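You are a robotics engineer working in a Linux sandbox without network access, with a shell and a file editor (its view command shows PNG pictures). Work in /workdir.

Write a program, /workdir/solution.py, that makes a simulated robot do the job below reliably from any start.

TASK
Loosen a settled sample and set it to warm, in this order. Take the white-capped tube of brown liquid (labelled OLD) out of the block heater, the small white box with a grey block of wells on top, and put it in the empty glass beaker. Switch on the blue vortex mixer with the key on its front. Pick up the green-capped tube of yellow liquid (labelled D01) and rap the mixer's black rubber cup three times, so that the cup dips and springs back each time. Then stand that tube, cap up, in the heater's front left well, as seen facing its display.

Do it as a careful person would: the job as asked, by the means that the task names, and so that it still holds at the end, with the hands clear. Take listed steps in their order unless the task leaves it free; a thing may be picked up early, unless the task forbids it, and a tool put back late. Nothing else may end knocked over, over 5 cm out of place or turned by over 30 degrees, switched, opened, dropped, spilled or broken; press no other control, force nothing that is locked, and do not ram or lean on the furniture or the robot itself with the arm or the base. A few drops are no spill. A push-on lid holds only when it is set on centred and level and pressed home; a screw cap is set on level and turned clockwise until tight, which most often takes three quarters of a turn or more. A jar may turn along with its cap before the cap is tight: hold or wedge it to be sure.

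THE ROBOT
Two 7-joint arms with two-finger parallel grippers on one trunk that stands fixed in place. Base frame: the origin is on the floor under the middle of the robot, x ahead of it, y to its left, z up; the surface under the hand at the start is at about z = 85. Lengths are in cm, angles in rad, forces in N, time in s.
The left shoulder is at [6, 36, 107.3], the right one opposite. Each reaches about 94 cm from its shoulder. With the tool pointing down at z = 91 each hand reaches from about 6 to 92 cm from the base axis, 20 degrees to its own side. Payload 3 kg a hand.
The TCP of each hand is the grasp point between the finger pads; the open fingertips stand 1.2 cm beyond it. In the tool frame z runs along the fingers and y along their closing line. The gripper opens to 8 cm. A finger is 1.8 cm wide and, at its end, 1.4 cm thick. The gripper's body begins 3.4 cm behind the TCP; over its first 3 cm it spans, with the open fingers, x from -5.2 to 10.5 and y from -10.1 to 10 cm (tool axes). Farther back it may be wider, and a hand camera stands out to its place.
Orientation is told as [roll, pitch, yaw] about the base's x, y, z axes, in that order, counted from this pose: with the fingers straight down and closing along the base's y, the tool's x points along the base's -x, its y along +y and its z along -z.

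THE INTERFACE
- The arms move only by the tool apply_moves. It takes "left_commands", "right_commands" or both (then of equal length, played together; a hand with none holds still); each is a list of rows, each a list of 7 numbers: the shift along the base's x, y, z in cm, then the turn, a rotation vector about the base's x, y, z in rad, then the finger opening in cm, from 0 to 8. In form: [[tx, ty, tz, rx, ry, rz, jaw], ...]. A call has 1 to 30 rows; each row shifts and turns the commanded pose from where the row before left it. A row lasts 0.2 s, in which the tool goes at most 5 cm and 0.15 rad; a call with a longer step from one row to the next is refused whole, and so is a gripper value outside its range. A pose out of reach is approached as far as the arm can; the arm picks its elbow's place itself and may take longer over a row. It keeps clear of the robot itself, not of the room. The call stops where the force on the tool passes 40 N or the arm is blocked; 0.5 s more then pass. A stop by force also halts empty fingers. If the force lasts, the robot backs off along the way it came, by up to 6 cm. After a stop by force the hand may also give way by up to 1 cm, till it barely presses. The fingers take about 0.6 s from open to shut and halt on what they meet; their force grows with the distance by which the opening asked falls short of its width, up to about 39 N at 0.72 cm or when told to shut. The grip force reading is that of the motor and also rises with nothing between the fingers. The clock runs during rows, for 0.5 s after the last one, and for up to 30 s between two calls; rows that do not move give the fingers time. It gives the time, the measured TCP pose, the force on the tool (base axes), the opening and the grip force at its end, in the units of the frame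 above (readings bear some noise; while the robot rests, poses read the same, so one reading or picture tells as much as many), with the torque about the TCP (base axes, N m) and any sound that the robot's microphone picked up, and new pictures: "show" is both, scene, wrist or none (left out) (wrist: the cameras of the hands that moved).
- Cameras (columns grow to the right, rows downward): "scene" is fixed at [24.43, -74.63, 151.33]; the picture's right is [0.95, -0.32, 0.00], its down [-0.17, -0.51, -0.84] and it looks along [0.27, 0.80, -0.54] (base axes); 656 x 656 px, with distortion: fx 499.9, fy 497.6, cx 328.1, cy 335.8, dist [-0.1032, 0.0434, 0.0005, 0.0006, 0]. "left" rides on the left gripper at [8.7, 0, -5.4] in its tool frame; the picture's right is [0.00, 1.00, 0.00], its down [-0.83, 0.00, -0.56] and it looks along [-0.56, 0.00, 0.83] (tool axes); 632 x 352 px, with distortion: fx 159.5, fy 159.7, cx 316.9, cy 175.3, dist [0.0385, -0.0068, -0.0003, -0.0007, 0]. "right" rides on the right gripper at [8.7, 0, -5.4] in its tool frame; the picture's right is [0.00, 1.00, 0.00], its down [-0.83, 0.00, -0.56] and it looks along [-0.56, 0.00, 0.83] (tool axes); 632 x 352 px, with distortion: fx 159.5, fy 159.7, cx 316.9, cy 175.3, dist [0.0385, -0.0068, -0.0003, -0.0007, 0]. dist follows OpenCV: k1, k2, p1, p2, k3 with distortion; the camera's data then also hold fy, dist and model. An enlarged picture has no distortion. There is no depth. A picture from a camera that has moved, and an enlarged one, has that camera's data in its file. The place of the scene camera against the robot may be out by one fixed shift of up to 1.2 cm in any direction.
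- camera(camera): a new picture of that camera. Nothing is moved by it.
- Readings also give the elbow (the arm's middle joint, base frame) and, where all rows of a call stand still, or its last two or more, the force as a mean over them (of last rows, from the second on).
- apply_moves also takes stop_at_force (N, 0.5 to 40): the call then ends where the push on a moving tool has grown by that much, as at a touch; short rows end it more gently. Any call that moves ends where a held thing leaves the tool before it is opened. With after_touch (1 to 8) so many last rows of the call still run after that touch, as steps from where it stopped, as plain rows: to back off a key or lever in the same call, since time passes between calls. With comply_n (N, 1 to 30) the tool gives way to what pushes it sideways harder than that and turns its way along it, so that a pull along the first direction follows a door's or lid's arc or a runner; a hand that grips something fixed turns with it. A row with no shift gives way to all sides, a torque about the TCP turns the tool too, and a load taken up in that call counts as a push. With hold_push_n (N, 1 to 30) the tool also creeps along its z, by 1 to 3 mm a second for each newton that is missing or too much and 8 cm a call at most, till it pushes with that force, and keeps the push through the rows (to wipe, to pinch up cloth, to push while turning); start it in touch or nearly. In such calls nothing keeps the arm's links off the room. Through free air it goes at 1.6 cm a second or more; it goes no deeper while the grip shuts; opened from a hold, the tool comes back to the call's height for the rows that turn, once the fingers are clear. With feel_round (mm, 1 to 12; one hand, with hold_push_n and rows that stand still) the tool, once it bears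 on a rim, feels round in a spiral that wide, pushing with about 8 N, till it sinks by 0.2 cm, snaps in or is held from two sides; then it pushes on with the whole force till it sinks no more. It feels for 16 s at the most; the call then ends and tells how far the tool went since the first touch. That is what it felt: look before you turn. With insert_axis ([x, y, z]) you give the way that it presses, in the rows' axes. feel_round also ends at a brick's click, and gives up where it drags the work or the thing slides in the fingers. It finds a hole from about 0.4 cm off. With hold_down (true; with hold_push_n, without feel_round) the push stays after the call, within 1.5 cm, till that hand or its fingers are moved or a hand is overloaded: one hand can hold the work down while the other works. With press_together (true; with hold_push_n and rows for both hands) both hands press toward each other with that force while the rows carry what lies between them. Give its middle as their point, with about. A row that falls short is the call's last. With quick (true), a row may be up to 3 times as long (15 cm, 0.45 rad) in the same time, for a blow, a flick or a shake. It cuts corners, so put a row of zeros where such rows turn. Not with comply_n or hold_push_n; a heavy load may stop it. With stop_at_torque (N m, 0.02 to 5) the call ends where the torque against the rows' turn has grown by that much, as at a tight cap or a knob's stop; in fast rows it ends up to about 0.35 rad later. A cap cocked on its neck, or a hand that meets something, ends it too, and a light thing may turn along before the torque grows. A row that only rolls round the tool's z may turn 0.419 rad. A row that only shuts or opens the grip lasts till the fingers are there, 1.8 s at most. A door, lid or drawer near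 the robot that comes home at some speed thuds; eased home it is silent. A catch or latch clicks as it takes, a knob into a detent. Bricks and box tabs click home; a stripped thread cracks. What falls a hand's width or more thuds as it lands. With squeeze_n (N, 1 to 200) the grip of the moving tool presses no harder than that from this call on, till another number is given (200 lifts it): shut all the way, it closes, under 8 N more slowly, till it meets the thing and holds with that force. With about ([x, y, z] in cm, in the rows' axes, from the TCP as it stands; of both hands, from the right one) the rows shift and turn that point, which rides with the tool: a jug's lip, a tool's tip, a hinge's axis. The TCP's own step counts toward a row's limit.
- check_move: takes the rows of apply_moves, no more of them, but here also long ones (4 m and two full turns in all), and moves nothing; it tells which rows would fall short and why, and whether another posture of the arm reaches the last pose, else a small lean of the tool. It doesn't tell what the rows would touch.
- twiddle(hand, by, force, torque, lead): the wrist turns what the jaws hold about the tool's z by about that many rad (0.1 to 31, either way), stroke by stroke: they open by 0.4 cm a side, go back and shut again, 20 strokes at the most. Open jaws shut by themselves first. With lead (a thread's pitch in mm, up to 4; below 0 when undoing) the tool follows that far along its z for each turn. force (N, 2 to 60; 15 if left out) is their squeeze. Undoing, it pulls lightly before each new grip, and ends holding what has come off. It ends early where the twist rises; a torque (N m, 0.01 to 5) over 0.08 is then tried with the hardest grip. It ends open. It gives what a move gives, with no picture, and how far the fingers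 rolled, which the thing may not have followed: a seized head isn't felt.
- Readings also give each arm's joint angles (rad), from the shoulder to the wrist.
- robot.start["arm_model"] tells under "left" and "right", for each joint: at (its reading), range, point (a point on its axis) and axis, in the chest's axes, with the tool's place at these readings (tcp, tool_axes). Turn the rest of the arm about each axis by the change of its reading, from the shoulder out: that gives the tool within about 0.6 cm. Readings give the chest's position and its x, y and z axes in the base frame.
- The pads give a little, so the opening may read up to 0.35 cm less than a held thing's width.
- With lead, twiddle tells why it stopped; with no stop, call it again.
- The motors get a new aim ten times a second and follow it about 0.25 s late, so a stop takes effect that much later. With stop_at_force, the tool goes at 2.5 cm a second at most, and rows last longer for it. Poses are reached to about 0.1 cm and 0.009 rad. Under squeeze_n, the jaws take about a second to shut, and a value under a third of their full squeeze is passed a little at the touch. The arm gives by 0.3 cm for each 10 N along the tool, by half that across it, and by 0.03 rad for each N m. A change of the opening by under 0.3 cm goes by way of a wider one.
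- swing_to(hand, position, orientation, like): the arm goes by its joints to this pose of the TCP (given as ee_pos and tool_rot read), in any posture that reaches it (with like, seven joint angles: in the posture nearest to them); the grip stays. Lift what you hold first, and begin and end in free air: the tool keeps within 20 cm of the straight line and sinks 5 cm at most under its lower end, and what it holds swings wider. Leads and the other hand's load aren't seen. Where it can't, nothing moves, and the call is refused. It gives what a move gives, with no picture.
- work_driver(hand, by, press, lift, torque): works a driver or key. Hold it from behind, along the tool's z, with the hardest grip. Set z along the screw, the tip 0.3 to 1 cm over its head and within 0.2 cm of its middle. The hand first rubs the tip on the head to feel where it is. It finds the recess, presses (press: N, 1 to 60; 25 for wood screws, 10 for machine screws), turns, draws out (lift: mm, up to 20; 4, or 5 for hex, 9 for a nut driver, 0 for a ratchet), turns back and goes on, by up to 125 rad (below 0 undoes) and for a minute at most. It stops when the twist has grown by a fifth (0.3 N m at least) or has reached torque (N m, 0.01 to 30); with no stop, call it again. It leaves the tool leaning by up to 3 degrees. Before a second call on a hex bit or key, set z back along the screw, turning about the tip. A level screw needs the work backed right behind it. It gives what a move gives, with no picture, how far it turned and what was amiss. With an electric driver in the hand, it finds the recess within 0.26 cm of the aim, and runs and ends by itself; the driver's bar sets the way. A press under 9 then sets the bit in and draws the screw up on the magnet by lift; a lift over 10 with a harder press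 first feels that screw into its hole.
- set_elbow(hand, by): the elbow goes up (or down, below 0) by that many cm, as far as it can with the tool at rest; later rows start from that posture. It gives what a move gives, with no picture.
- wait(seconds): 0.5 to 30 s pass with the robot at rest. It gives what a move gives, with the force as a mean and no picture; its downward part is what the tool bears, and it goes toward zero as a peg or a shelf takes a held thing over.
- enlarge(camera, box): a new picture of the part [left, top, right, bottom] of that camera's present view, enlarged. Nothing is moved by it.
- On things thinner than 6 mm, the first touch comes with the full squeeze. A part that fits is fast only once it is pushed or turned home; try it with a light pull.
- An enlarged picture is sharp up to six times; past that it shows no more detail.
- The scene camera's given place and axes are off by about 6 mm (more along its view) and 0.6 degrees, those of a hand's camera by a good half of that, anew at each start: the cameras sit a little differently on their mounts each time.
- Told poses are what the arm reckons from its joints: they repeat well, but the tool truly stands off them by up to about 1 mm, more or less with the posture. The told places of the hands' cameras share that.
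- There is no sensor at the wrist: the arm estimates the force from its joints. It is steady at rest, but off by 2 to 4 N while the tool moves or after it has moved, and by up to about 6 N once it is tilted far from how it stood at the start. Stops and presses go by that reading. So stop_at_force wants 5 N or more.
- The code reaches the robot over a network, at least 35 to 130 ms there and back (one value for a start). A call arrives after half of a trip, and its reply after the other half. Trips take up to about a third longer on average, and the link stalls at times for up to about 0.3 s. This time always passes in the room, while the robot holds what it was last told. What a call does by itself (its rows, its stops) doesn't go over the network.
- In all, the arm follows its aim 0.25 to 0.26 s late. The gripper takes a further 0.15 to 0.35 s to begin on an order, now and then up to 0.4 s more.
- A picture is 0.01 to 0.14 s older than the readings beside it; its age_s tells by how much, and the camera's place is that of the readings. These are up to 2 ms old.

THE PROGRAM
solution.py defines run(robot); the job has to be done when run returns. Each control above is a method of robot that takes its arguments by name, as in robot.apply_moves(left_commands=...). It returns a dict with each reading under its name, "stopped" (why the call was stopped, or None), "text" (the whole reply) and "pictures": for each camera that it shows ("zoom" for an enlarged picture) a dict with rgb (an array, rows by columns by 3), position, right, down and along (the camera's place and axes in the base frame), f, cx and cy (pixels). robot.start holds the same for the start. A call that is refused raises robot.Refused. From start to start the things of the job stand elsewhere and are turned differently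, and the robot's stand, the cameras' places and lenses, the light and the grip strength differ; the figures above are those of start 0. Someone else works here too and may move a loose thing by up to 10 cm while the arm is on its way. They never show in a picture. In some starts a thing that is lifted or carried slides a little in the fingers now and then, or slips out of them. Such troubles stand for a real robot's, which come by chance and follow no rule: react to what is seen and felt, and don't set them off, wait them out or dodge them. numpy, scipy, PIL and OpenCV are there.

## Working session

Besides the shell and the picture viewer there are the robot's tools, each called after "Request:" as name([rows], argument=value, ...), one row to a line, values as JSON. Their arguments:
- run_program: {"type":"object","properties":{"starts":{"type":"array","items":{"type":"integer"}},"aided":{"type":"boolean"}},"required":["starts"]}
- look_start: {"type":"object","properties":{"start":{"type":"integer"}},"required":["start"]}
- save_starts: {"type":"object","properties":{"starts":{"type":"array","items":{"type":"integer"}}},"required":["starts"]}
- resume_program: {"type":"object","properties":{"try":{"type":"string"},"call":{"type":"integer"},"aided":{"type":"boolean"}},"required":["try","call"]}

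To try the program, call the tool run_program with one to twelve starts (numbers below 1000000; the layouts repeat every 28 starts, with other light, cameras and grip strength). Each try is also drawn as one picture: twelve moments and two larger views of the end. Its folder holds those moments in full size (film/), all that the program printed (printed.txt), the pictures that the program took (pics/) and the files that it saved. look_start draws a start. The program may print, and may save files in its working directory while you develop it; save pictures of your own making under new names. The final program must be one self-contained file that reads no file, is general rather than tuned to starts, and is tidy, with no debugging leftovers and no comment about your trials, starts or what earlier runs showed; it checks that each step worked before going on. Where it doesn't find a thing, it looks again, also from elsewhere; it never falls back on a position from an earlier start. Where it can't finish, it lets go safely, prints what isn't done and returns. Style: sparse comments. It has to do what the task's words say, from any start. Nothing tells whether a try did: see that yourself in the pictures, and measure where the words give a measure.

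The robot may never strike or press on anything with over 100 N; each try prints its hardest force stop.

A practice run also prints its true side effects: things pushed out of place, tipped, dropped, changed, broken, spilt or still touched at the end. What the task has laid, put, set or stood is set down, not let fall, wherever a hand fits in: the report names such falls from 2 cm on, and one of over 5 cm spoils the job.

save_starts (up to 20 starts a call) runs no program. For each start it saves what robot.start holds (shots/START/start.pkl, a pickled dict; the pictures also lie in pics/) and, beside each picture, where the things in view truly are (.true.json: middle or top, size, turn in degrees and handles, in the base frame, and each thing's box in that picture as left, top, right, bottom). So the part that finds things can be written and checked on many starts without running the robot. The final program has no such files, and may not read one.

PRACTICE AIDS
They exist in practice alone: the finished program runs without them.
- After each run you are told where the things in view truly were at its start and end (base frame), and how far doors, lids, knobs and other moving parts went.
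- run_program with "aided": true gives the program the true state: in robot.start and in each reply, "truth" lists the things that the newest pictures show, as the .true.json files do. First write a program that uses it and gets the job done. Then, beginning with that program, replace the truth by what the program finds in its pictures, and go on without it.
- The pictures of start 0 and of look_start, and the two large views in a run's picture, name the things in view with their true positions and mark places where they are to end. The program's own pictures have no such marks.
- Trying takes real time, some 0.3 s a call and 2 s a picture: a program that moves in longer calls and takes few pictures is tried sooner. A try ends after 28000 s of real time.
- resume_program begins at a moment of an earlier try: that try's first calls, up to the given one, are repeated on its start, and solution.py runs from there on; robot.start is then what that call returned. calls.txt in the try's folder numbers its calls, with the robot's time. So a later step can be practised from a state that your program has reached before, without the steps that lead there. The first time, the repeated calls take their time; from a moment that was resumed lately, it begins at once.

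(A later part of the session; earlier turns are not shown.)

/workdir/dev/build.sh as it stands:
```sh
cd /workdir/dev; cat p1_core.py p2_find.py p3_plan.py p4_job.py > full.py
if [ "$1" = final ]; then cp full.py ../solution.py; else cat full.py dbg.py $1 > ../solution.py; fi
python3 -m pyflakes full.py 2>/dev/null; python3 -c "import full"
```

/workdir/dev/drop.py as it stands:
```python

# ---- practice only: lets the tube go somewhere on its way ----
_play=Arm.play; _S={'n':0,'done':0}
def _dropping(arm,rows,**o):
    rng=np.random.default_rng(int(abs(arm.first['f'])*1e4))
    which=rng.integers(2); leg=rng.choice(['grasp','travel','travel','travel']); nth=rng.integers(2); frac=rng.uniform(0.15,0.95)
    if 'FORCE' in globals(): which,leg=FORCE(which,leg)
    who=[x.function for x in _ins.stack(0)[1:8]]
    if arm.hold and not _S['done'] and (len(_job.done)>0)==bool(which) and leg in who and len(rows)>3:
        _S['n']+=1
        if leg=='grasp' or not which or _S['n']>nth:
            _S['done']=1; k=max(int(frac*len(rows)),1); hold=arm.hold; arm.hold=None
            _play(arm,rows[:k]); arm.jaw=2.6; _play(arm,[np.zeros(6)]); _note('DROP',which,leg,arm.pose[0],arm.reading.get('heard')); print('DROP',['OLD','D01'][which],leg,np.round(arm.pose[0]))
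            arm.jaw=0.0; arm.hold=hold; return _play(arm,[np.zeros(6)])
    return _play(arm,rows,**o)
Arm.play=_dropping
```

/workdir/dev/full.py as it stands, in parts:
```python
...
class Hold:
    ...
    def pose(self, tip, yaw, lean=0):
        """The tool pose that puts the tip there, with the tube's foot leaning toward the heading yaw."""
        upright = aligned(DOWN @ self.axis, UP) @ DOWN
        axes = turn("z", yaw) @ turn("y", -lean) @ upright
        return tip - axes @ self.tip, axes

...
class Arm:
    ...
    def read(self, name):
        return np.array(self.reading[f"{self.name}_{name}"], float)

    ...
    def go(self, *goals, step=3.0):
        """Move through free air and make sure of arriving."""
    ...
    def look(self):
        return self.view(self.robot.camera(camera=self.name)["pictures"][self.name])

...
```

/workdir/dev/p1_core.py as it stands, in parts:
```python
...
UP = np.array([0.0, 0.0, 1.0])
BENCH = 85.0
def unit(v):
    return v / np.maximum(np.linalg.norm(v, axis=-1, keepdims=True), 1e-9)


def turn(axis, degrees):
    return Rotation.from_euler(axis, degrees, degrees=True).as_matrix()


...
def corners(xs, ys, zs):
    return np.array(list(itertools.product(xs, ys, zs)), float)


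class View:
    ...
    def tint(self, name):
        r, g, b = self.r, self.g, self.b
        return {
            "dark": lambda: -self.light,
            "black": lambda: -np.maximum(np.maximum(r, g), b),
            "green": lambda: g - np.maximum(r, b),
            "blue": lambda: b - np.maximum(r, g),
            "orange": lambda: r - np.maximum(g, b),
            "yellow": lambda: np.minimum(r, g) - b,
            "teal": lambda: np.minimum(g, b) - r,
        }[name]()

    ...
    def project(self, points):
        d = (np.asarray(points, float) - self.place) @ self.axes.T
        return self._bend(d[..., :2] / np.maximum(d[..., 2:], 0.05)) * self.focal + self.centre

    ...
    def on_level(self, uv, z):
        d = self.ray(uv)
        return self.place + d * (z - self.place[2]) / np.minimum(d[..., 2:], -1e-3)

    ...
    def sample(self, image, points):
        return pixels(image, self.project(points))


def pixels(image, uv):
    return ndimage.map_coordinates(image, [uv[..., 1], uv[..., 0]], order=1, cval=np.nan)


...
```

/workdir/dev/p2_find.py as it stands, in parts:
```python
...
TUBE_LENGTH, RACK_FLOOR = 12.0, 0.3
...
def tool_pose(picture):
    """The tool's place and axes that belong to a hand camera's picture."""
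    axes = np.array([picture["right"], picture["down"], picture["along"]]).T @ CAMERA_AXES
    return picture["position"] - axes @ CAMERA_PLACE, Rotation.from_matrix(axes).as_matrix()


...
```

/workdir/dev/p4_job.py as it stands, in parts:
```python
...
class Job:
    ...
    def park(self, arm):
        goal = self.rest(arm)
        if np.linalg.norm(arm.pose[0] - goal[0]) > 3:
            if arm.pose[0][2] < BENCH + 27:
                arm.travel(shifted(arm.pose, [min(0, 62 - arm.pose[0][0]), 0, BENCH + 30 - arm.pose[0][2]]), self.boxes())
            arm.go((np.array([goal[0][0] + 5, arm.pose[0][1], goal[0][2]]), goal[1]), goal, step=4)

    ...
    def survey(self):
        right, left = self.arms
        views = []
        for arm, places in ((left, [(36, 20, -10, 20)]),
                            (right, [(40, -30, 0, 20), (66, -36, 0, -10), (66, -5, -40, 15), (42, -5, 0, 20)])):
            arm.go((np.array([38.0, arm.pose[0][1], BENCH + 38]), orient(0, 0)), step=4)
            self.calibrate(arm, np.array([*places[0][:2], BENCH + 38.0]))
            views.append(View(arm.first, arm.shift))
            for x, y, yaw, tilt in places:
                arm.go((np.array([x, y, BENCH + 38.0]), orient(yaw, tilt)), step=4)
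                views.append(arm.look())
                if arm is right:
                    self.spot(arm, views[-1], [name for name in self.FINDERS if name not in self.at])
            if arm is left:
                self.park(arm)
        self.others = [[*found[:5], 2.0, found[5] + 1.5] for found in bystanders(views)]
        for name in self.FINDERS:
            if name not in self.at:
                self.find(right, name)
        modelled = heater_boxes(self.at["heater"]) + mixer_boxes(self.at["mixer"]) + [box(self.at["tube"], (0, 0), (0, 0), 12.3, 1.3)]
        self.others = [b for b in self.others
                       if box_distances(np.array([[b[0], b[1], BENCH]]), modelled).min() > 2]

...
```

View /workdir/dev/m.png

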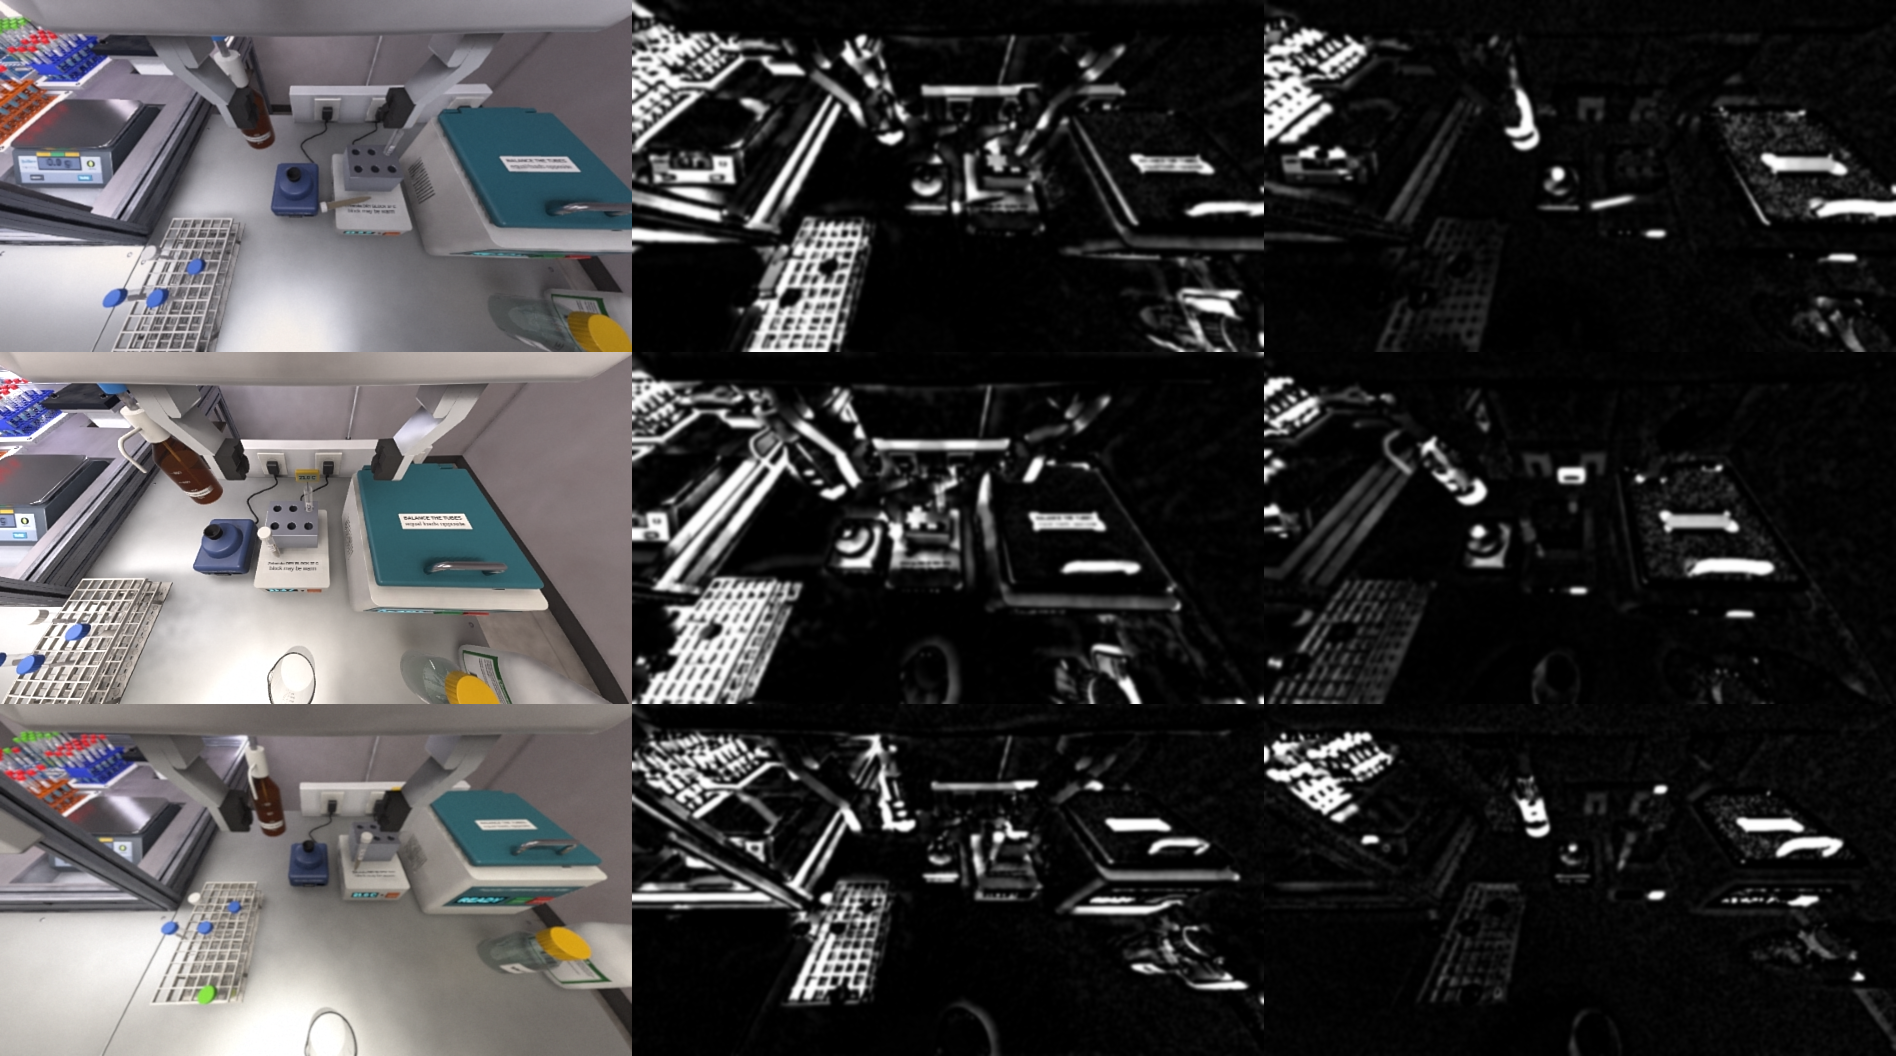

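```bash
cd /workdir/dev; cp p4_job.py p4_job.bak1; python3 - <<'E'
def sub(f,a,b):
    s=open(f).read(); assert a in s,(f,a); open(f,'w').write(s.replace(a,b))
sub('p1_core.py','''            "green": lambda: g - np.maximum(r, b),
''','''            "white": lambda: np.minimum(np.minimum(r, g), b),
            "brown": lambda: r - b,
            "green": lambda: g - np.maximum(r, b),
''')
open('p2_find.py','a').write('''

def gains(before, view, tints):
    """For each tint, how much it has grown (0 to 1) since a picture from the same place."""
    uv = before.project(view.on_level(np.moveaxis(np.indices(view.size), 0, -1).swapaxes(0, 1), BENCH + 4))
    maps = []
    for tint in tints:
        old, new = pixels(before.tint(tint), uv), view.tint(tint)
        old = np.nan_to_num(old + np.nanmedian(new - old), nan=9)
        maps.append(np.clip((new - ndimage.maximum_filter(old, 3) - 0.04) / 0.12, 0, 1))
    return maps


def stray_tube(pairs, cap, liquid):
    """Tip and axis of a tube that shows in the second picture of each pair and not in the first; or None."""
    sights = []
    for before, view in pairs:
        lid, fill, lighter, darker = gains(before, view, (cap, liquid, "white", "dark"))
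        body = np.maximum(fill, np.maximum(lighter, darker))
        sights.append((view, ndimage.gaussian_filter(lid, 2.5), *ndimage.gaussian_filter([fill, body], (0, 1.5, 1.5))))

    def votes(layer, points):
        seen = np.sort([np.nan_to_num(sight[0].sample(sight[layer], points)) for sight in sights], axis=0)
        return seen[-3:].mean(0) / 2 + seen[-2] / 2

    def score(top, axis):
        def along(layer, *depths):
            return np.mean([votes(layer, top - depth * axis) for depth in depths], 0)
        return along(1, 0) + along(2, 7.5, 9, 10) + along(3, 1.5, 3, 4.5, 6, 7.5, 9) - along(3, -2, 13) / 2

    cells = np.stack(np.meshgrid(np.arange(24, 104, 0.7), np.arange(-66, 50, 0.7), np.arange(BENCH + 1, BENCH + 27, 0.7)), -1)
    rim = votes(1, cells) + votes(3, cells) / 2
    peaks = (rim == ndimage.maximum_filter(rim, 3)) & (rim > 0.1)
    tops = cells[peaks][np.argsort(-rim[peaks])[:60], None]
    if not len(tops):
        return None
    axes = np.array([turn("z", yaw) @ turn("y", lean) @ UP for lean in range(0, 106, 5)
                     for yaw in np.linspace(0, 360, int(72 * np.sin(np.radians(lean))) + 1, endpoint=False)])
    scores = np.where(tops[..., 2] - 11.4 * axes[:, 2] > BENCH - 1.5, score(tops + 0 * axes, axes), 0)
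    i, j = np.unravel_index(np.argmax(scores), scores.shape)
    top, axis = tops[i, 0], axes[j]
    nudges = corners(*[[-1, 0, 1]] * 3)
    for step in (0.6, 0.6, 0.3, 0.3, 0.15, 0.15, 0.07):
        tops = np.repeat(top + step * nudges, len(nudges), 0)
        axes = unit(tops - np.tile(top - 9 * axis + step * nudges, (len(nudges), 1)))
        scores = score(tops, axes)
        top, axis = tops[np.argmax(scores)], axes[np.argmax(scores)]
    return top - (TUBE_LENGTH - 0.6) * axis, axis, scores.max()
''')
sub('p4_job.py','''        self.others = [[*found[:5]''','''        self.before = views[-4:]
        self.others = [[*found[:5]''')
E
sed -i "s/int(abs(arm.first\['f'\])\*1e4)/int(abs(arm.robot.start['left_ee_pos'][0])*1e4)/; s/frac=rng.uniform(0.15,0.95)/frac=rng.uniform(0.3,0.95)/" drop.py
cat > drop_look.py <<'E'
_work=Job.work
def _w(s):
    try: _work(s)
    except Dropped:
        arm=[a for a in s.arms if a.jaw==0 and a.pose[0][2]<120][0]; arm.jaw=8.0
        s.park(arm); arm=s.arms[0]; arm.jaw=8.0
        for v in s.before:
            arm.go(tool_pose(v.picture),step=4); arm.look()
Job.work=_w
E
sh build.sh "drop.py drop_look.py"
```

```text
(no output)
```

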